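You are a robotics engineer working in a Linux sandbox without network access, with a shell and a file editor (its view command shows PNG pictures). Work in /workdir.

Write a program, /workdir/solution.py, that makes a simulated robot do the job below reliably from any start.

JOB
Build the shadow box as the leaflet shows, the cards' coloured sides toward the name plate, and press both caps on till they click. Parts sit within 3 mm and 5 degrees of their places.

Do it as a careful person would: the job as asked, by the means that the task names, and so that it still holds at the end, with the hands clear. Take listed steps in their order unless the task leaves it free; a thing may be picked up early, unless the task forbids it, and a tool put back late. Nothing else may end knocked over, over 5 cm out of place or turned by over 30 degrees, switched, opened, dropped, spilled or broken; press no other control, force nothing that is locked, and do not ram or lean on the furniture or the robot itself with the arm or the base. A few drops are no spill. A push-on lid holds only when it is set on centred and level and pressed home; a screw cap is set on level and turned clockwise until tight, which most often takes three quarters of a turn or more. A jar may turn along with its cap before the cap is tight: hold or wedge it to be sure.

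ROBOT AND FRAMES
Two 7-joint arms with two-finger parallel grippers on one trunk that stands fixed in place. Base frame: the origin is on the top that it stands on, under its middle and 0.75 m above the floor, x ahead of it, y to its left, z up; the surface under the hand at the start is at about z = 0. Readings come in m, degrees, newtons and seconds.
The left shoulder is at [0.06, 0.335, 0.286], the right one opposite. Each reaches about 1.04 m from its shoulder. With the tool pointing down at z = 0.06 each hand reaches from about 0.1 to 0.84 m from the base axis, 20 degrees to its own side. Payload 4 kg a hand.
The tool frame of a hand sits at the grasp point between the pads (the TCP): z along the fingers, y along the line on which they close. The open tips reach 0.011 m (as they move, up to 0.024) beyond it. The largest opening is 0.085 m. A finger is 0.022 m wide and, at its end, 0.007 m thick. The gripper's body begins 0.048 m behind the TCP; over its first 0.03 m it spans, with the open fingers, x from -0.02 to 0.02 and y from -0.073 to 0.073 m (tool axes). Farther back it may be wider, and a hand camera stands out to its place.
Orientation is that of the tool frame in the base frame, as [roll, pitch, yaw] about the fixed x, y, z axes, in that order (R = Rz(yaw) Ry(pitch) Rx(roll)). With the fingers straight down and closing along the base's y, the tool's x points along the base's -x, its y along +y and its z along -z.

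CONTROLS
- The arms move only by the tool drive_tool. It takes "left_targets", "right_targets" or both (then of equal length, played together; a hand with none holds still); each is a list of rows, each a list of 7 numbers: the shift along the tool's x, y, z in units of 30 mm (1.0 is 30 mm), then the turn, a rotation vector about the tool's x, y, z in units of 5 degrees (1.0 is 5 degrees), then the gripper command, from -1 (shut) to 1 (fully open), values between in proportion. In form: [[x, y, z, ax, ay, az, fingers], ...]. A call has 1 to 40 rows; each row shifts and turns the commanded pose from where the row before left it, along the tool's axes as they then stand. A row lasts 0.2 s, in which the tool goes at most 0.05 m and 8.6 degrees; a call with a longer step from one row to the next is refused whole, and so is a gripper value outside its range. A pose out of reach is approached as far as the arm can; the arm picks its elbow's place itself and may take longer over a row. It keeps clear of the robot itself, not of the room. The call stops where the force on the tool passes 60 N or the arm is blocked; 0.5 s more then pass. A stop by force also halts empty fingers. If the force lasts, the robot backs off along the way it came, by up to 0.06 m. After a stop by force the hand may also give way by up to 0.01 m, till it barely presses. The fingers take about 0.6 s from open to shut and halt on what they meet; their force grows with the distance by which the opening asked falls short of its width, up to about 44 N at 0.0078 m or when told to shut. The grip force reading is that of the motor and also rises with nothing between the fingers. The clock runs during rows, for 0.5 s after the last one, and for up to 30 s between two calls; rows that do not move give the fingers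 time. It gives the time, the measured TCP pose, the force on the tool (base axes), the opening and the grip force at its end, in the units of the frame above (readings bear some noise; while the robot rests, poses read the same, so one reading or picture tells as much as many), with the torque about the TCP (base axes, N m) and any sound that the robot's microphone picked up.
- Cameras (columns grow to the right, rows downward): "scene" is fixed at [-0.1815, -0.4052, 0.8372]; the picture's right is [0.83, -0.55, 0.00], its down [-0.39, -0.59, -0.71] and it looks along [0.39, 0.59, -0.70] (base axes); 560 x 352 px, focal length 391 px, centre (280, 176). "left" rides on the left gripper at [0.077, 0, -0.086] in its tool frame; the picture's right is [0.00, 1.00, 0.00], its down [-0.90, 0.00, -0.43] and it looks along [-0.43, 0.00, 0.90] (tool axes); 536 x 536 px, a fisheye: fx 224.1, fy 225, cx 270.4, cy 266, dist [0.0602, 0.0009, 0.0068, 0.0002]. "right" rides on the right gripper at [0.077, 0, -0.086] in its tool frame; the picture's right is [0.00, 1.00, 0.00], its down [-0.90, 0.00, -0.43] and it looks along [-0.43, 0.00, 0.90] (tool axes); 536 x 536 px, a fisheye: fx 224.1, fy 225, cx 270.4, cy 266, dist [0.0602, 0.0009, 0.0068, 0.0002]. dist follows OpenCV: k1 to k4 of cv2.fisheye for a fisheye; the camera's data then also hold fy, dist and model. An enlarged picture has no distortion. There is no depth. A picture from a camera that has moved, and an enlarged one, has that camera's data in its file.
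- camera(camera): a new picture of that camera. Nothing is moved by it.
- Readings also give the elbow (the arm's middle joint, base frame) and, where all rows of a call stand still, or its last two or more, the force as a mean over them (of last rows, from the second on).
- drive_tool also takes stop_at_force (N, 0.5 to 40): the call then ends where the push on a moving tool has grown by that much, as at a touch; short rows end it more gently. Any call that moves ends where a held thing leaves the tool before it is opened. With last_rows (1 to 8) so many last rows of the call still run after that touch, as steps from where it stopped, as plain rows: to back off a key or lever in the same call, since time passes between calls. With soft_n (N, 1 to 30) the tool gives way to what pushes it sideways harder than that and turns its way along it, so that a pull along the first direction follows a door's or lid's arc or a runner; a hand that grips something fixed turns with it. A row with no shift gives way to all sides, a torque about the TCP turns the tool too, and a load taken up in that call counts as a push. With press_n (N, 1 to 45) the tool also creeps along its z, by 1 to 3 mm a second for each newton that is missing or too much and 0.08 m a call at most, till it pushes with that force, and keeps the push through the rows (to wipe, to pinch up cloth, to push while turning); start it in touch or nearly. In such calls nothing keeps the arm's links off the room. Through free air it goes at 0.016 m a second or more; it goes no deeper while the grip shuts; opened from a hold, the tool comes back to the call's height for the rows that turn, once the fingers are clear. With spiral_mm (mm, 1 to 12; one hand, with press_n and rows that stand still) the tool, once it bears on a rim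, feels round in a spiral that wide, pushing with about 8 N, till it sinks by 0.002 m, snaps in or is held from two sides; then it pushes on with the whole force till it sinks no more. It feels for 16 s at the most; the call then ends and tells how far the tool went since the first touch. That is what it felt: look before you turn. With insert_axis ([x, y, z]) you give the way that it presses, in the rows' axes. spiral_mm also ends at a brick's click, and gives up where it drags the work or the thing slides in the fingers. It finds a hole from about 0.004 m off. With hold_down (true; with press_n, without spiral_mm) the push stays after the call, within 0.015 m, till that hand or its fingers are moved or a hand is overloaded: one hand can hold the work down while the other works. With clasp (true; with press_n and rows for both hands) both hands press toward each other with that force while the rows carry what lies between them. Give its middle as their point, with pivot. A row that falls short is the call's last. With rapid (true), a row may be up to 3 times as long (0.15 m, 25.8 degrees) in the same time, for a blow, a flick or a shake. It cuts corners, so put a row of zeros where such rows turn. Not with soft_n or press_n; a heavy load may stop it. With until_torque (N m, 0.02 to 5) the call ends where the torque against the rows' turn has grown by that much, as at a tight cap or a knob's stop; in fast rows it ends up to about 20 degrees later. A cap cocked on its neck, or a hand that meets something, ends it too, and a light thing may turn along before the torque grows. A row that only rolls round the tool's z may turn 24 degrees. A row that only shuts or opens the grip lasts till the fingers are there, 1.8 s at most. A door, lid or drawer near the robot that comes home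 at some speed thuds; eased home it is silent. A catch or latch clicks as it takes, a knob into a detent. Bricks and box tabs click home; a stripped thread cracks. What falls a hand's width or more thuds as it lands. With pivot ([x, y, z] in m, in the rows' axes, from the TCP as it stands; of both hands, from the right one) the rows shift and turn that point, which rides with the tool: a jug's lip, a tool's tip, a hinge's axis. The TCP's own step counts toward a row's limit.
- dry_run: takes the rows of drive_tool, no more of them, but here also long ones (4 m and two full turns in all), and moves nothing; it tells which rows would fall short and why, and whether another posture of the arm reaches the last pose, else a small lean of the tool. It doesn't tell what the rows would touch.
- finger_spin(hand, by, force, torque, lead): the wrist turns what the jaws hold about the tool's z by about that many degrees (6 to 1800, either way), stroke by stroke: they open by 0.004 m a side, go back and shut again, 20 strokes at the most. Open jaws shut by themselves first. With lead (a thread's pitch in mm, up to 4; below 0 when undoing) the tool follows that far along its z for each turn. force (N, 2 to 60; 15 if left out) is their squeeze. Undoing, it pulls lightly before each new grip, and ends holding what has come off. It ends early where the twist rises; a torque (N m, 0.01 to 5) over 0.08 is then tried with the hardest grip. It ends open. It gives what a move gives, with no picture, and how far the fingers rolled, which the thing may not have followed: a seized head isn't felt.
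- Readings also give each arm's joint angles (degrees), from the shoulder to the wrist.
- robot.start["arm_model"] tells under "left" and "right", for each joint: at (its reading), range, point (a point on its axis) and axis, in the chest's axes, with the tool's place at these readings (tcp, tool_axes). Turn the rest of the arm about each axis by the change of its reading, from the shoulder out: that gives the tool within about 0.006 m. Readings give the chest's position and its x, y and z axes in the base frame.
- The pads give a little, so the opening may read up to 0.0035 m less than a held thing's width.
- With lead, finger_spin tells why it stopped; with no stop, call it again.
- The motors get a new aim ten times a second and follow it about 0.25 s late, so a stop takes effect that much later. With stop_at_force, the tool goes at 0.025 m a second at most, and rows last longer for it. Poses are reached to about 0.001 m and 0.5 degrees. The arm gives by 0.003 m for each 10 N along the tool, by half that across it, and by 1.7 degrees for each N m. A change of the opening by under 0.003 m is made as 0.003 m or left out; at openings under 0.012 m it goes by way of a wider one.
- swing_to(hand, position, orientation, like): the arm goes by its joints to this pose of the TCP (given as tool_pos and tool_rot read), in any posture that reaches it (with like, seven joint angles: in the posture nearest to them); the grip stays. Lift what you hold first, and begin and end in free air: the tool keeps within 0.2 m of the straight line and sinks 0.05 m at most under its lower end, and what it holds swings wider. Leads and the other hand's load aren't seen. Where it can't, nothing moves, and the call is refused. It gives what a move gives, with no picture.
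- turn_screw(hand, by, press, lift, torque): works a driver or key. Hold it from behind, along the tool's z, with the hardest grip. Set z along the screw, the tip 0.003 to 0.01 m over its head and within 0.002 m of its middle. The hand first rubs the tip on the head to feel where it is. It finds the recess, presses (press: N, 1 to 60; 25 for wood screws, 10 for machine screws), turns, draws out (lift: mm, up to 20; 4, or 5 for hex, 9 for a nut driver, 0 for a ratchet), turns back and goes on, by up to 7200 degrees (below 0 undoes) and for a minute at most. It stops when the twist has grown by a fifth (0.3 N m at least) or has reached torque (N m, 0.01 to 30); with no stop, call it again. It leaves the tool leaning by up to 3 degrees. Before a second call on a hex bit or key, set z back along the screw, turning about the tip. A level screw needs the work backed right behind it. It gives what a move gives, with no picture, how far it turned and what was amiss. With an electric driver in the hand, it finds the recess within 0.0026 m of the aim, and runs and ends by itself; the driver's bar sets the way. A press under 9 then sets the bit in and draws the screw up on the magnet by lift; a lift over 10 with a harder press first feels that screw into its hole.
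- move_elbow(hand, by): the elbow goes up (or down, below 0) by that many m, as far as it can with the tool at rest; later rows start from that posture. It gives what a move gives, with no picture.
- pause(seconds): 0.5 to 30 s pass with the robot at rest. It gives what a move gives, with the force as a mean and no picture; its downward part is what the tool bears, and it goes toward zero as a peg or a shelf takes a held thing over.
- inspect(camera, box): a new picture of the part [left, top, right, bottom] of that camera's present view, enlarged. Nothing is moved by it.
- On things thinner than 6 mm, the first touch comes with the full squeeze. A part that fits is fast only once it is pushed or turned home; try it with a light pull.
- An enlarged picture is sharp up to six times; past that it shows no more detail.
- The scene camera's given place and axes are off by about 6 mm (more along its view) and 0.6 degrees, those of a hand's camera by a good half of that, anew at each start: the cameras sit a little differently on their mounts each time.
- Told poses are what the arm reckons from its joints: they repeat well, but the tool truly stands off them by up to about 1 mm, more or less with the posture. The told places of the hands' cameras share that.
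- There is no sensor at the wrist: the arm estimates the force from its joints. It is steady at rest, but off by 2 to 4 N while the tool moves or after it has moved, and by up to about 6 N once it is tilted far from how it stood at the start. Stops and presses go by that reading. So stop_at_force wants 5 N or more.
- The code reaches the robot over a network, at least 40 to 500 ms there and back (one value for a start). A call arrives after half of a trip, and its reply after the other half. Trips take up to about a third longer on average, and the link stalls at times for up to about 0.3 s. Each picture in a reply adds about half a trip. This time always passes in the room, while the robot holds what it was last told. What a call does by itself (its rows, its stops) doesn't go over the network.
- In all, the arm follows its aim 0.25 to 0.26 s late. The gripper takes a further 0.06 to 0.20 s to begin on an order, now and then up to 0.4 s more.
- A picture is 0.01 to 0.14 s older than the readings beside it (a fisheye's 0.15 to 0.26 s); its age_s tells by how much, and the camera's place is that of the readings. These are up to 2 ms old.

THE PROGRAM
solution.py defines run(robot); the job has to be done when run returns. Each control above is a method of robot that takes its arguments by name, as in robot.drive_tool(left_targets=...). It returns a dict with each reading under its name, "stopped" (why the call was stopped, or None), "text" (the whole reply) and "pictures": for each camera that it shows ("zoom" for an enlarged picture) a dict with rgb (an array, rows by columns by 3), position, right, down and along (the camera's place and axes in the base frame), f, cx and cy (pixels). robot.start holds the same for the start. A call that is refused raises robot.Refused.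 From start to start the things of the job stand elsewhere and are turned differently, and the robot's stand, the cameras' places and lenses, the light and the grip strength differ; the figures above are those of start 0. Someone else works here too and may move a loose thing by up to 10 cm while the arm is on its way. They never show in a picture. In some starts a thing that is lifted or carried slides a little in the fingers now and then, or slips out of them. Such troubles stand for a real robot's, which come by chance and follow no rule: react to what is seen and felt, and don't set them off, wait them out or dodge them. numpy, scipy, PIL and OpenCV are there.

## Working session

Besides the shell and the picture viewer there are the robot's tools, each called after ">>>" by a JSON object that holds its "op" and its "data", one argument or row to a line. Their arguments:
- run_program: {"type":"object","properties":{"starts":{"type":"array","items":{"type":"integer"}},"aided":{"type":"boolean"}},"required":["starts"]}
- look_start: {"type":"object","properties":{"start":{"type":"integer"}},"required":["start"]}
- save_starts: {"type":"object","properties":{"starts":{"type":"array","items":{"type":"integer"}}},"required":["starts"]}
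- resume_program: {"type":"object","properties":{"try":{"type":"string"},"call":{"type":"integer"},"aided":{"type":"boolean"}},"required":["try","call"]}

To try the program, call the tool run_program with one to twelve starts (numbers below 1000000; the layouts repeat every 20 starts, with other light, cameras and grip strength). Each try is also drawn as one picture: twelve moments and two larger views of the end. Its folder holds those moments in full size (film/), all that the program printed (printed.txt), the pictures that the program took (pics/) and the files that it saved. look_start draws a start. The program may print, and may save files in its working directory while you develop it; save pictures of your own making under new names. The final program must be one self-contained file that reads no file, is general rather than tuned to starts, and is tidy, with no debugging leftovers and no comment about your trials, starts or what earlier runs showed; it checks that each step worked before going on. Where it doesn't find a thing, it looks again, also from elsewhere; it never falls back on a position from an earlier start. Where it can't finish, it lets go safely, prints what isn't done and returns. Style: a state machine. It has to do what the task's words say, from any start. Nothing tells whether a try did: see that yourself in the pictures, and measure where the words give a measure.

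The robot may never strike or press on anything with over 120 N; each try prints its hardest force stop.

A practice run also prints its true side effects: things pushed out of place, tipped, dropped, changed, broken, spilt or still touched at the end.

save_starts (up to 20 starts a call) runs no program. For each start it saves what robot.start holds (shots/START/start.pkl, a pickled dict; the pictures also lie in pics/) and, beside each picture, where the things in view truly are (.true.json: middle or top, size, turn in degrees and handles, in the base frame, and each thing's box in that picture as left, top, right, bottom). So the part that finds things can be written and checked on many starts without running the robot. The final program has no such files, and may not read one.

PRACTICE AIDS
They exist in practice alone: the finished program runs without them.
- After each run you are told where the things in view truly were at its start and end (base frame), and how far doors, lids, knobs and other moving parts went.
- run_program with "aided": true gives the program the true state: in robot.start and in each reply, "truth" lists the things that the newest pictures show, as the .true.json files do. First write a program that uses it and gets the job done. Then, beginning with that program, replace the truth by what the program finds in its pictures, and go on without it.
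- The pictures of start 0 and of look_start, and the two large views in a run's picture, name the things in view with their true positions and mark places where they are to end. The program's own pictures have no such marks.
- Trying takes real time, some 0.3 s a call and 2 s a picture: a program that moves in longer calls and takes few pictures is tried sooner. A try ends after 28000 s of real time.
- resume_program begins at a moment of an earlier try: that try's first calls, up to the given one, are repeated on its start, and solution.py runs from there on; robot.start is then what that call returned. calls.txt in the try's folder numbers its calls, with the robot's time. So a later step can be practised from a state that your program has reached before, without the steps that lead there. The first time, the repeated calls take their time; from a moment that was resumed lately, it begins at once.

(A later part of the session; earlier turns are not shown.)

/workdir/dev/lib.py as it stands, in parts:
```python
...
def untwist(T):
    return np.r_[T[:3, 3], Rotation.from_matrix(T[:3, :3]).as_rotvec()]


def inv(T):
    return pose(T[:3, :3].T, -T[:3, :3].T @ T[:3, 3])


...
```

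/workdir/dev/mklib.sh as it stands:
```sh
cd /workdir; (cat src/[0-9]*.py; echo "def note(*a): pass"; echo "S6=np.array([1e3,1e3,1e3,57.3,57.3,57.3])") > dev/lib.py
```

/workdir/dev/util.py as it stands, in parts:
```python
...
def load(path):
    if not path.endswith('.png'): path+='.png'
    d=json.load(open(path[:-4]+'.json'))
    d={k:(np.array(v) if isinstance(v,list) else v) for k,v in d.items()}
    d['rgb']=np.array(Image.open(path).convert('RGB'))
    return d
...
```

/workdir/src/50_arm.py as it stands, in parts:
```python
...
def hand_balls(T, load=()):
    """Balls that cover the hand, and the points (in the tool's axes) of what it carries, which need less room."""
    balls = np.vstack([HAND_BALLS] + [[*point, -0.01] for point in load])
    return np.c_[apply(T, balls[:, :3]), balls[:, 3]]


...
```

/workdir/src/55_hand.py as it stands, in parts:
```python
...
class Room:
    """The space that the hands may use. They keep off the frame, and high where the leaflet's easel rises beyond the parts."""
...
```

```bash
cd /workdir; cat src/59_kinds.py; cat dev/smoke.py; cat dev/build.sh dev/exp4.py dev/debug.py
```

```text
# ------------------------------------------------------------------ the parts, as the hands deal with them

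class Part:
    """A thing to be fitted.

    `pose` is where it lies (None till it is found).
    `grasped` is its pose in the tool's axes as it was taken, `held` as it is now.
    """

    approach = 20 * MM

    def __init__(self, name, seats):
        self.name, self.seats = name, seats
        self.pose = self.grasped = self.held = None
        self.fitted = False
        self.troubles = 0
        self.refused = set()

    @property
    def up(self):
        """The way along which the fingers come to the part and lift it."""
        return self.pose[:3, 2]

    def lift(self, height):
        return shift(*height * self.up)

    def let_go_heights(self, grip):
        """How far above its seat the part may be let go."""
        return (0.0,)

    def sits(self, seen, target):
        """Whether the part, seen at a pose, sits in its place."""
        distance, angle = apart(seen, target)
        return distance < 3 * MM and angle < 3 * DEG

    def hides(self, view, points):
        """Which points of the frame lie behind the part while it is held."""
        return np.zeros(len(points), bool)

    def frame_seen(self, hand, frame, seat):
        """The frame's pose as the hand that carries the part sees it, or None if it isn't near the pose given."""
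        T, share = fit_outline(hand.look(apply(frame, FRAME_BOX)), frame_outline, nudged(frame),
                               [3 * MM, 3 * MM, 0, 0, 0, 2 * DEG], (3, 1.5, 0.8, 0.5), self.hides)
        note('frame', untwist(inv(frame) @ T) * S6, share)
        return T if share > 0.7 else None


class Card(Part):
    corners, width, opening, loose = CARD_CORNERS, CARD_THICKNESS, 22 * MM, 12 * MM
    approach, stand_offs = 30 * MM, (45 * MM, 24 * MM)

    def __init__(self, colour):
        super().__init__(f"{colour} card", [slot_pose(CARD_NAMES.index(colour))])
        self.colour, self.catches = colour, 0

    def grips(self):
        """The tool's poses in the part's axes, each with what it costs.

        The camera looks on from beyond one end. The fingers stay between the frame's ribs, and go deep where they have room.
        """
        depths = (23, 14) if off_stand(self.pose) < 2 * MM else (14,) if abs(self.pose[2, 1]) < 0.15 else (9,)
        leans, beyonds, grips = np.array([0, 10, 19, 27]) * DEG, np.array([25, 42, 60, 75, 88]) * MM, []
        for depth, lean, beyond in itertools.product(np.array(depths) * MM, leans, beyonds):
            offset = CARD_HALF + beyond - apply(tips_at((0, 0, 0), 0, lean), CAMERA_PLACE)[0]
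            if offset + depth * np.tan(lean) + 11 * MM / np.cos(lean) < RIB_IN - 6 * MM:
                cost = 0.5 * lean + 12 * beyond + 150 * (depths[0] * MM - depth)
                grips += [(cost, tips_at((end * offset, 0, -depth), (1 - end) * np.pi / 2, lean)) for end in (-1, 1)]
        return grips

    def let_go_heights(self, grip):
        """A card may glide the last of its way: the fingers need room to open, and the arm can't always fold far enough."""
        depth = -apply(grip, finger_reach(0) * Z)[2]
        return max(0.0, depth - 14 * MM) + np.array([0, 15, 30, 55]) * MM

    def trace(self, hand, guess, first, slack):
        """Finds the card by its top edge and by its top corners, from the first given on."""
        view = hand.look(apply(guess, box_corners((-0.095, -0.02, 0), (0.095, 0.02, 0))))
        readings = read_card([view], guess, 8 * MM)
        miss, T = readings[self.colour]
        note("card read", untwist(inv(guess) @ T) * S6, np.array([m for m, _ in readings.values()]))
        if miss > min(4, 1.5 + min(miss for miss, _ in readings.values())):
            return None
        corners = corners_from(apply(inv(T), view.eye))[first:]
        T, found = fit_corners(view, T, corners, slack)
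        note("card seen", untwist(inv(guess) @ T) * S6, found)
        return T if found.any() else None

    def seen_near(self, hand, guess):
        """The part's pose as the open hand sees it from just above, or None if it isn't near the guess."""
        return self.trace(hand, guess, 1, (5 * MM, 1 * MM, 0.5 * DEG))

    def seen_placed(self, hand, target):
        """The same, for a part that has been let go over its place."""
        return self.trace(hand, target, 2, (0.5 * MM, 6 * MM, 0.2 * DEG))

    def measure(self, hand, guess, first, slack, slips):
        """Fits the held card to a close view of its near end, by the corners from the first given on."""
        corners = corners_from(apply(inv(guess), hand.eye))[:2]
        view = hand.look(apply(guess, corners * [[1.35, 1, 1], [0.85, 1, 1]] + [0 * Z, 12 * MM * Z]))
        T, share = fit_held(view, guess, white_from(self.colour), corners[first:], slack, slips)
        note("card held", untwist(shift(*-pads_on(hand.tool, guess)) @ inv(guess) @ T @ shift(*pads_on(hand.tool, guess))) * S6, share, "bottom", (apply(inv(guess) @ T, corners[0]) - corners[0]) * 1e3)
        return inv(hand.tool) @ T if share > 0.62 else None

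    def seen_in(self, hand):
        """The part's pose in the tool's axes, or None if it doesn't show in the fingers."""
        return self.measure(hand, hand.tool @ pinched(self.grasped), 0, (0.5 * MM, 5 * MM, 4 * DEG), SLIPS)

    def seen_lowered(self, hand):
        """The same, for a part that has been lowered into the frame."""
        return self.measure(hand, hand.tool @ self.held, 1, (0.5 * MM, 1.5 * MM, 5 * DEG), SLIPS[:1])


class Roof(Part):
    corners, width, opening, loose = ROOF_RIM, 2 * HANDLE_HALF[1], 40 * MM, 40 * MM
    stand_offs = (55 * MM, 42 * MM)

    def __init__(self):
        super().__init__("roof", [flat(0, 0, WALL_TOP, yaw) for yaw in (0, np.pi)])

    def grips(self):
        return [(3 * abs(lean), tips_at((ROOF_THICKNESS + (2.5 + 11 * np.sin(abs(lean))) * MM) * Z, heading, lean, self.width))
                for heading in (0, np.pi) for lean in (0, 15 * DEG, -15 * DEG)]

    def fit(self, hand, guess, drops):
        end = np.copysign(1, apply(inv(guess), hand.eye)[0])
        view = hand.look(apply(guess, box_corners((end * 0.02, -0.082, 0), (end * 0.108, 0.082, 0))))
        starts, slack = [raised(guess, -drop * MM) for drop in drops], [4 * MM] * 3 + [3 * DEG] * 3
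        T, share = max((fit_outline(view, roof_outline, starts, slack, (first, 2.5, 1.5, 1, 0.7, 0.5), least=1.5)
                        for first in (2.5, 6)), key=lambda fit: fit[1])
        note("roof", untwist(inv(guess) @ T) * S6, share)
        return T if share > 0.5 else None

    def seen_near(self, hand, guess):
        return self.fit(hand, guess, (0, -5, 5))

    def seen_placed(self, hand, target):
        return self.fit(hand, target, (0, -8, -16))

    def seen_in(self, hand):
        T = self.fit(hand, hand.tool @ self.held, (0, 5, 10))
        return None if T is None else inv(hand.tool) @ T

    seen_lowered = seen_in

    def hides(self, view, points):
        eye, points = (apply(inv(view.tool @ self.held), p) for p in (view.eye, points))
        crossing = eye + (points - eye) * eye[2] / (eye[2] - points[:, 2:])
        return np.all(np.abs(crossing[:, :2]) < ROOF_HALF + 4 * MM, axis=1)


class Cap(Part):
    corners, width, opening, loose = CAP_CORNERS, 2 * CAP_RADIUS, 27 * MM, 27 * MM
    stand_offs, up = (45 * MM,), Z

    def __init__(self, name):
        super().__init__(name, [flat(x, 0, ROOF_TOP, yaw) for x in (-PIN_X, PIN_X) for yaw in np.arange(6) * 60 * DEG])
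        self.twin = None
        self.clutter = np.zeros((0, 3))

    def grips(self):
        """Deep grips that keep the fingers off what is near and let the camera look down on the cap's crown."""
        if tilt_of(self.pose) > 45 * DEG:
            grips = [(abs(lean - 40 * DEG), tips_at((0, 11 * MM * np.cos(lean) - 8 * MM, 11 * MM * np.sin(lean) - 4 * MM),
                                                    side * np.pi / 2, side * lean, self.width))
                     for side in (-1, 1) for lean in np.array([30, 40, 50, 60, 72, 85]) * DEG]
        else:
            styles = [(0, aside * MM) for aside in (0, 6, -6)]
            styles += [(lean * DEG, -7 * MM * np.sign(lean)) for lean in (20, -20, 35, -35, 45, -45)]
            grips = [(1.5 * abs(lean) + 50 * abs(aside),
                      tips_at((0, 0, (2.5 + 4 * np.sin(abs(lean))) * MM), heading, lean, self.width) @ shift(x=aside))
                     for heading in np.arange(12) * 30 * DEG for lean, aside in styles]
        return [(cost + self.crowding(grip) + 1.5 * ramp(unit(apply(grip, CAMERA_PLACE))[2], 0.8, 0.2), grip)
                for cost, grip in grips]

    def crowding(self, grip):
        """What it costs that the open fingers come down near the board's rails, its edge or the other cap."""
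        points = self.clutter if self.twin.pose is None else np.vstack([self.clutter, apply(self.twin.pose, CAP_CORNERS)])
        points = points[points[:, 2] > apply(self.pose, CAP_CORNERS)[:, 2].min() + 4 * MM]
        x, y, z = apply(inv(self.pose @ grip), points).T
        beyond = np.maximum([np.abs(x) - 11 * MM, np.abs(y) - self.opening / 2 - 10 * MM, z - finger_reach(self.opening)], 0)
        return 5 * ramp(np.linalg.norm(beyond, axis=0).min(initial=1.0), 8 * MM, 0) ** 2

    def seen_near(self, hand, guess):
        view = hand.look(apply(guess, CAP_BOX))
        T, share = fit_cap(view, nudged(guess, (X, Y, Z)))
        note("cap", untwist(inv(guess) @ T) * S6, share)
        if share < 0.55:
            return None
        return T if T[2, 3] > WALL_TOP / 2 else rested(view, T)

    seen_placed = seen_near

    def sits(self, seen, target):
        x, y, z = seen[:3, 3] - target[:3, 3]
        return np.hypot(x, y) < 6 * MM and z < 6 * MM and tilt_of(seen) < 15 * DEG

    def seen_in(self, hand):
        guess = hand.tool @ self.held
        T, share = fit_cap(hand.look(apply(guess, CAP_BOX)), [guess, raised(guess, -5 * MM)], sideways=0.8 * MM)
        note("cap", untwist(inv(guess) @ T) * S6, share)
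        return inv(hand.tool) @ T if share > 0.55 else None

    def frame_seen(self, hand, frame, seat):
        guess = frame @ seat
        starts = [start for beside in nudged(guess, [X]) for start in nudged(beside, [Y])]
        view = hand.look(apply(guess, CAP_BOX))
        T, share = fit_outline(view, pin_outline, starts, [3 * MM, 3 * MM, 0, 0, 0, 0], (3, 2, 1.2, 0.8, 0.5))
        note("pin", untwist(inv(guess) @ T) * S6, share)
        return T @ inv(seat) if share > 0.65 else None
"""Runs solution.py's state machine on a fake robot; perception runs on junk pictures and its results are overridden."""
import sys,pickle,os,random,time; sys.path.insert(0,'/workdir/dev'); sys.path.insert(0,'/workdir')
os.chdir('/workdir'); from util import truths
s=int(sys.argv[1]) if len(sys.argv)>1 else 8; P=float(sys.argv[2]) if len(sys.argv)>2 else 0
random.seed(int(sys.argv[3]) if len(sys.argv)>3 else 0)
start=pickle.load(open(f'shots/{s}/start.pkl','rb')); TR=truths(s); os.makedirs('/tmp/smoke',exist_ok=True); os.chdir('/tmp/smoke')
import solution as L; from solution import *
g=lambda n:[t for t in TR if n in t['name']]
f=g('frame')[0]; FRAME=flat(*f['centre'][:2],0,f['yaw']*DEG)@shift(y=0.011)
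CARDS={n:flat(*g(n+' ')[0]['centre'][:2],STAND_TOP,g(n+' ')[0]['yaw']*DEG) for n in CARD_NAMES if n not in('gold','teal')}
for n,k in(('gold','gold window'),('teal','teal ridge')): CARDS[n]=flat(*g(k)[0]['centre'][:2],STAND_TOP,g(k)[0]['yaw']*DEG)
ROOF=flat(*g('frosted')[0]['centre'][:2],ROOF_REST,g('frosted')[0]['yaw']*DEG)
CAPS=[shift(*t['centre'])@(turn(Z,0.05)@turn(X,np.pi/2) if t['centre'][2]<0.0095 else np.eye(4))@shift(z=-0.01) for t in g('pin cap')]
JOBS=[]; init=Job.__init__
def ini(self,r): init(self,r); JOBS.append(self)
Job.__init__=ini
bad=lambda:random.random()<P
class R:
    class Refused(Exception): pass
    def __init__(self):
        self.start=start; self.T={h:pose(Rotation.from_euler('xyz',start[h+'_tool_rot'],degrees=True).as_matrix(),start[h+'_tool_pos']) for h in('left','right')}; self.gap={'left':.085,'right':.085}
    def reply(self,**k):
        r=dict(stopped=None,text='',clock=0,pictures={}); r.update(k)
        for h,T in self.T.items(): r.update({h+'_tool_pos':T[:3,3].tolist(),h+'_tool_rot':Rotation.from_matrix(T[:3,:3]).as_euler('xyz',degrees=True).tolist(),h+'_finger_gap':self.gap[h]})
        for h in JOBS[0].hands:
            e=h.kinematics.postures(self.T[h.side])[1]
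            if len(e): r[h.side+'_elbow']=e[len(e)//2].tolist()
        return r
    def drive_tool(self,left_targets=None,right_targets=None,**o):
        h='left' if left_targets else 'right'; rows=left_targets or right_targets; assert 1<=len(rows)<=40
        stop='stopped by force' if 'stop_at_force' in o and bad() else None
        for r in rows[:1] if stop else rows:
            r=np.array(r); assert np.linalg.norm(r[:3])*.03<=.05 and np.linalg.norm(r[3:6])*5<=8.6 and abs(r[6])<=1,r
            self.T[h]=self.T[h]@twist(np.r_[r[:3]*.03,r[3:6]*5*DEG]); j=JOBS[0]
            self.gap[h]=max((r[6]+1)/2*.085,j.part.width if j.open_parts and (j.part.held is not None or TAG[0]=='pick') and not (r[6]==-1 and self.gap[h]==0) else 0)
        if rows[-1][6]==-1 and random.random()<P/6: self.gap[h]=0; stop='the held thing left'
        return self.reply(stopped=stop,**({'heard':'snap'} if 'press_n' in o and not bad() else {}))
    def dry_run(self,**k): return dict(text='fine')
    def pause(self,**k): return self.reply()
    def swing_to(self,hand,position,orientation,like): self.T[hand]=pose(Rotation.from_euler('xyz',orientation,degrees=True).as_matrix(),position); return self.reply()
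    def camera(self,camera): return self.reply(pictures={camera:start['pictures'][camera]})
    def inspect(self,camera,box):
        assert box[2]>box[0] and box[3]>box[1],box; return self.reply(pictures={'zoom':start['pictures'][camera]})
seen=set()
def over(name,fn):
    orig=getattr(L,name)
    def w(*a,**k):
        key=(name,sys._getframe(1).f_code.co_name)
        if key not in seen: seen.add(key); orig(*a,**k)
        return fn(*a,**k)
    setattr(L,name,w)
def srch(view,layers,yaws,area,count=1,cell=0):
    if layers is L.FRAME_LAYERS: return [(1,FRAME)]
    if layers is L.CAP_LAYERS: return [(1,levelled(c,0)) for c in CAPS]
    if layers[0][1]=='line': return [(1,levelled(CARDS['gold'],0))]
    return [(1,levelled(ROOF,0))]
def rc(views,guess,sideways):
    n=min(CARDS,key=lambda n:apart(CARDS[n],guess)[0]); b=bad()
    if sideways>0.005: return {m:(5. if b else 0,guess) for m in CARD_NAMES}
    return {m:(0 if m==n and apart(CARDS[n],guess)[1]<1 else 5.,guess) for m in CARD_NAMES}
over('search',srch); over('read_card',rc); over('standing_cards',lambda v,st:[T for n,T in CARDS.items() if not bad()])
over('fit_outline',lambda v,o,st,*a,**k:(st[0],0.0 if bad() else 1.0))
over('fit_corners',lambda v,gs,c,*a:(gs@turn(Y,0.1) if bad() else gs,np.ones(len(c),bool)))
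over('lock_frame',lambda *a,**k:None if bad() else FRAME); over('lock_roof',lambda v,g:None if bad() else ROOF if g[2,3]<0.1 else raised(FRAME,WALL_TOP))
over('lock_board',lambda *a:None if bad() else flat(*g('roof board')[0]['centre'][:2],0,g('roof board')[0]['yaw']*DEG)); over('rested',lambda v,T:T)
over('lock_cap',lambda v,sp,*a,**k:None if bad() else min(CAPS,key=lambda c:np.linalg.norm(c[:2,3]-sp[:2])))
t=time.time(); L.run(R()); print('smoke ok',round(time.time()-t))
#!/bin/bash
# build.sh [extra files...]: concatenates the sources into solution.py
cd /workdir; cat src/[0-9]*.py "$@" > solution.py
SKIP=0
def step(state):
    job=JOB[0]; TAG[0]=state.__name__; note(TAG[0],job.part.name if job.open_parts else '',job.hands[0].readings['clock'])
def run(robot):
    job=Job(robot); JOB[0]=job
    for c in job.cards[:SKIP]: c.fitted=True
    job.run()


# ---- development only
import pickle, time, traceback
S6=np.array([1e3,1e3,1e3,57.3,57.3,57.3])
np.set_printoptions(suppress=True,linewidth=170,precision=2)
VIEWS=[]; TAG=['']; LOG=open('log.txt','w'); JOB=[None]
def note(*a): print(*a,file=LOG,flush=True)
def thing(r,name): return [t for t in r['truth'] if t['name']==name]
_look=Hand.look
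def look(self,points=None):
    before=self.tool; v=_look(self,points); j=JOB[0]; import sys
    VIEWS.append(dict(by=[sys._getframe(k).f_code.co_name for k in (1,2)],crept=untwist(inv(before)@self.tool)*S6,side=self.side,pose=v.pose,tool=v.tool,gap=v.gap,tag=TAG[0],f=v.focal[0],clock=self.readings['clock'],
        job=dict(frame=j.frame,part={k:x for k,x in vars(j.part).items() if k not in('twin','seats','refused')} if j.open_parts else None,seat=j.plan.seat if j.plan else None) if j else None, grip=j.plan.grip if j and j.plan else None))
    VIEWS[-1]=pickle.loads(pickle.dumps(VIEWS[-1]))
    note('   view',len(VIEWS)-1,self.side); pickle.dump(VIEWS,open('views.pkl','wb')); return v
Hand.look=look
def spy(name,show):
    f=globals()[name]
    def g(*a,**k):
        r=f(*a,**k); note('   ',name,*show(r,*a,**k)); return r
    globals()[name]=g
#spy('fit_outline',lambda r,views,outline,start,*a,**k:(getattr(outline,'__name__',''),untwist(inv(start)@r[0])*S6,round(r[1],2)))
spy('search',lambda r,*a,**k:[(round(float(s),2),T[:2,3]*1e3,round(yaw_of(T)/DEG)) for s,T in r])
spy('solve_mount',lambda r,told,frame,tools,sights:(untwist(inv(told)@r[0])*S6,r[1][:2,3]*1e3,round(yaw_of(r[1])/DEG,2),[untwist(inv(r[1]@shift(z=WALL_TOP))@t@r[0]@s@shift(z=WALL_TOP))*S6 for t,s in zip(tools,sights)] if len(tools)==4 else ''))
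spy('make_plans',lambda r,*a:(len(r),[(p.hand.side,untwist(p.grip@FINGERS_DOWN)*S6,round(p.spin/DEG),p.detour,p.stand_off,p.let_go_height) for p in r[:1]]))
_drive=Hand.drive
def drive(self,poses,**o):
    h=self.heard; r=_drive(self,poses,**o)
    if r or o or self.heard[len(h):]: note('    drive',self.side,o,r and r[:90],'F',self.reading('contact_force'),'gap',self.gap,'err',untwist(inv(poses[-1])@self.tool)*S6,self.heard[len(h):])
    return r
Hand.drive=drive
spy('lock_roof',lambda r,*a:(None if r is None else untwist(r)*S6,))
spy('lock_cap',lambda r,*a:(None if r is None else untwist(r)*S6,))
```

```bash
cd /workdir; dev/build.sh dev/debug.py dev/exp4.py; ls shots; (for s in 8 0 1 2 3 4 5 6 7 9; do echo "== $s"; timeout 280 python dev/smoke.py $s 2>&1 | tail -3; done) > /tmp/sm1.txt 2>&1 &
cd /workdir; sed -e 's#/tmp/smoke#/tmp/smoke2#g' dev/smoke.py > dev/smoke_b.py; (for s in 10 11 12 13 14 15 16 17 18 19; do echo "== $s"; timeout 280 python dev/smoke_b.py $s 2>&1 | tail -3; done) > /tmp/sm2.txt 2>&1 &
sleep 560; cat /tmp/sm1.txt /tmp/sm2.txt
```

```text
0
1
10
11
12
13
14
15
16
17
18
19
2
3
4
5
6
7
8
9
== 8
The shadow box is built, and both caps have clicked.
smoke ok 12
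== 0
The shadow box is built, and both caps have clicked.
smoke ok 11
== 1
The shadow box is built, and both caps have clicked.
smoke ok 11
== 2
    over('lock_board',lambda *a:None if bad() else flat(*g('roof board')[0]['centre'][:2],0,g('roof board')[0]['yaw']*DEG)); over('rested',lambda v,T:T)
                                                         ~~~~~~~~~~~~~~~^^^
IndexError: list index out of range
== 3
The shadow box is built, and both caps have clicked.
smoke ok 11
== 4
The shadow box is built, and both caps have clicked.
smoke ok 12
== 5
The shadow box is built, and both caps have clicked.
smoke ok 11
== 6
The shadow box is built, and both caps have clicked.
smoke ok 11
== 7
The shadow box is built, and both caps have clicked.
smoke ok 10
== 9
The shadow box is built, and both caps have clicked.
smoke ok 12
== 10
The shadow box is built, and both caps have clicked.
smoke ok 11
== 11
The shadow box is built, and both caps have clicked.
smoke ok 11
== 12
The shadow box is built, and both caps have clicked.
smoke ok 11
== 13
The shadow box is built, and both caps have clicked.
smoke ok 11
== 14
The shadow box is built, and both caps have clicked.
smoke ok 11
== 15
The shadow box is built, and both caps have clicked.
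smoke ok 12
== 16
The shadow box is built, and both caps have clicked.
smoke ok 10
== 17
The shadow box is built, and both caps have clicked.
smoke ok 12
== 18
The shadow box is built, and both caps have clicked.
smoke ok 11
== 19
The shadow box is built, and both caps have clicked.
smoke ok 11
```

```bash
cd /workdir; sed -i "s/over('lock_board',lambda \*a:None if bad() else/over('lock_board',lambda *a:None if bad() or not g('roof board') else/" dev/smoke.py
cat > dev/t_room.py <<'E'
import sys,re
src=open('/workdir/dev/smoke.py').read().replace('/tmp/smoke','/tmp/smoke_'+sys.argv[-1])
mode=sys.argv.pop()
src=src.replace("t=time.time(); L.run","""
if mode=='off':
    al=Room.allows
    def allows(self,b):
        f,self.frame=self.frame,None
        r=al(self,b); self.frame=f; return r
    Room.allows=allows
t=time.time(); L.run""")
exec(src)
E
for m in on off; do (for s in $(seq 0 19); do python dev/t_room.py $s 0 0 $m >/dev/null 2>&1; echo "== $s"; grep -E "make_plans|refused" /tmp/smoke_$m/log.txt; done > /tmp/room_$m.txt) & done; wait; diff /tmp/room_on.txt /tmp/room_off.txt; wc -l /tmp/room_on.txt
```

```text
32c32
<     make_plans 6 [('left', array([   0.  ,   -0.  ,   25.92,   -0.  ,    0.  , -150.01]), 16, 0, 0.045, 0.0)]
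---
>     make_plans 6 [('left', array([ 0.  ,  0.  , 25.92, -0.  ,  0.  ,  0.  ]), 16, 0, 0.045, 0.0)]
220 /tmp/room_on.txt
```

```bash
cd /workdir; ls runs | tail -20; sh dev/mklib.sh; cat dev/util.py | head -40
```

```text
025_start111
025_start112
025_start114
025_start118
025_start119
025_start128
026_start133
026_start135
026_start136
026_start137
026_start140
026_start141
026_start144
026_start146
026_start148
026_start152
026_start154
026_start159
027_start133
027_start144
import json,glob,numpy as np,cv2
from PIL import Image
def load(path):
    if not path.endswith('.png'): path+='.png'
    d=json.load(open(path[:-4]+'.json'))
    d={k:(np.array(v) if isinstance(v,list) else v) for k,v in d.items()}
    d['rgb']=np.array(Image.open(path).convert('RGB'))
    return d
def save(path,im): Image.fromarray(np.clip(im,0,255).astype(np.uint8)).save(path)
def bundle(V,Ts,g,free,model,reaches,lib,pose_sigma=None,tol=0.4):
    """joint fit of geometry g[free] (mm) and one pose per view"""
    MM=1e-3; nf=len(free); g=g.copy(); Ts=list(Ts)
    for reach in reaches:
        M=[]
        for v,T in zip(V,Ts):
            eye=lib.apply(lib.inv(T),v.eye); found,normal,good=lib.find_edges(v,T,model(g,eye),reach*MM); M.append((eye,found,normal,good))
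        for it in range(4):
            N=nf+6*len(V); A=np.eye(N)*1e-3; b=np.zeros(N); allr=[]
            for i,(v,T,(eye,found,normal,good)) in enumerate(zip(V,Ts,M)):
                def res(x):
                    gg=g.copy(); gg[free]+=x[:nf]
                    return np.sum((v.project(lib.apply(T@lib.twist(x[nf:]*MM),model(gg,eye)[:,:3]))-found)*normal,-1)[good]
                r=res(np.zeros(nf+6)); J=np.column_stack([(res(e*1e-3)-r)/1e-3 for e in np.eye(nf+6)])
                w=1/(1+(r/(tol*max(1,reach)))**2); idx=np.r_[np.arange(nf),nf+6*i+np.arange(6)]
                A[np.ix_(idx,idx)]+=J.T@(J*w[:,None]); b[idx]+=J.T@(w*r); allr.append(r)
            x=-np.linalg.solve(A,b); g[free]+=x[:nf]; Ts=[T@lib.twist(x[nf+6*i:][:6]*MM) for i,T in enumerate(Ts)]
        print(reach,g.round(2).tolist(),np.median(np.abs(np.concatenate(allr))).round(3))
    return g,Ts
def truths(s):
    things={}
    for c in ['scene','right','left']:
        for t in json.load(open(f'shots/{s}/pics/000_{c}.true.json'))['things']: things[(t['name'],tuple(t['centre']))]=t
    return list(things.values())
def views_of(run,lib,tag=None):
    import pickle,os
    meta=pickle.load(open(run+'/views.pkl','rb'))
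    fs=[f for f in sorted(glob.glob(run+'/pics/*.png')) if not os.path.basename(f).startswith('000_')]
    out=[];j=0
    for m in meta:
        while True:
```

```bash
cd /workdir; for a in "12 0.1 0" "8 0.1 1" "2 0.1 2" "6 0.15 3"; do echo "== $a"; timeout 250 python dev/smoke.py $a 2>&1 | tail -4; done
```

```text
== 12 0.1 0
roof: it has slipped out
first cap: the fingers missed it
The shadow box is built, and both caps have clicked.
smoke ok 14
== 8 0.1 1
roof: it catches on a pin
roof: it has slipped out
The shadow box is built, and both caps have clicked.
smoke ok 12
== 2 0.1 2
gold card: it catches on the mouth of its slot
second cap: it isn't where it was
The shadow box is built, and both caps have clicked.
smoke ok 12
== 6 0.15 3
gold card: something is in the fingers' way
roof: the frame isn't where it was
The shadow box is built, and both caps have clicked.
smoke ok 13
```

```bash
cd /workdir; cat > /tmp/t144.py <<'E'
import sys,pickle; sys.path.insert(0,'/workdir/dev')
import numpy as np, lib as L
np.set_printoptions(suppress=True,precision=1,linewidth=160)
V=pickle.load(open('runs/027_start144/views.pkl','rb'))
room=L.Room(); room.parts_end=0.6
for i,v in enumerate(V):
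    if v['job'] and v['job']['frame'] is not None:
        room.frame=v['job']['frame']
        ok=room.allows(L.hand_balls(v['tool']))
        if not ok or i>72: print(i,v['tag'],v['side'],ok,L.untwist(L.inv(room.frame)@v['tool'])[:3]*1e3)
E
python /tmp/t144.py; grep -n "stopped\|Trouble" runs/027_start144/log.txt | tail; cat runs/027_start144/printed.txt
```

```text
73 check_seat left True [-88.7  -0.8 210.7]
74 press_cap left True [-88.6   0.  206.9]
75 pick left False [170.6  88.6  66.9]
76 find_caps right True [ 78.2 225.8 404.5]
77 find_caps right True [138.8 118.8 202.6]
78 pick left False [170.8  88.7  66.9]
79 find_caps right True [102.5 221.6 402.6]
80 find_caps right True [206.9 367.9 402.4]
81 find_caps right True [195.9  40.1 203. ]
82 pick left False [170.8  89.1  66.2]
83 find_caps right True [102.4 221.5 402.7]
84 find_caps right True [207.5 367.8 402.5]
85 find_caps right True [197.6  40.1 203. ]
86 pick left False [169.4  89.1  66.8]
87 find_caps right True [102.1 221.5 402.3]
88 find_caps right True [207.3 367.6 402.8]
89 find_caps right True [195.7  39.8 202.6]
90 pick left False [170.3  88.9  66. ]
91 find_caps right True [102.4 221.7 402.4]
92 find_caps right True [207.7 367.5 402.5]
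93 find_caps right True [197.3  38.9 202.6]
94 pick left False [170.4  88.7  66.6]
95 find_caps right True [102.3 221.2 402.8]
96 find_caps right True [207.3 367.9 402.7]
97 find_caps right True [195.8  39.4 202.6]
98 pick left False [170.1  88.8  66.4]
99 find_caps right True [102.1 221.4 402.7]
100 find_caps right True [207.4 367.7 402.6]
101 find_caps right True [197.3  38.7 202.4]
102 pick left False [170.5  88.8  66.8]
103 find_caps right True [102.4 221.9 402.6]
104 find_caps right True [207.2 367.4 402.7]
105 find_caps right True [197.   39.4 202.6]
106 pick left False [169.8  89.1  66.5]
500:    raise Trouble(f"the {self.side} hand was stopped: {stop}")
501:<run_path>.Trouble: the left hand was stopped: fell short
535:    raise Trouble(f"the {self.side} hand was stopped: {stop}")
536:<run_path>.Trouble: the left hand was stopped: fell short
570:    raise Trouble(f"the {self.side} hand was stopped: {stop}")
571:<run_path>.Trouble: the left hand was stopped: fell short
605:    raise Trouble(f"the {self.side} hand was stopped: {stop}")
606:<run_path>.Trouble: the left hand was stopped: fell short
640:    raise Trouble(f"the {self.side} hand was stopped: {stop}")
641:<run_path>.Trouble: the left hand was stopped: fell short
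first cap: the left hand was stopped: stopped in row 6 (left hand): the held thing left the tool; the commanded pose is now the measured one
second cap: the left hand was stopped: fell short
second cap: the left hand was stopped: fell short
second cap: the left hand was stopped: fell short
second cap: the left hand was stopped: fell short
second cap: the left hand was stopped: fell short
second cap: the left hand was stopped: fell short
second cap: the left hand was stopped: fell short
second cap: the left hand was stopped: fell short
second cap: the left hand was stopped: fell short
Not fitted: second cap
```

```bash
cd /workdir; dev/build.sh dev/debug.py dev/exp4.py; python -c "import ast;ast.parse(open('solution.py').read())"
```

```text
(no output)
```

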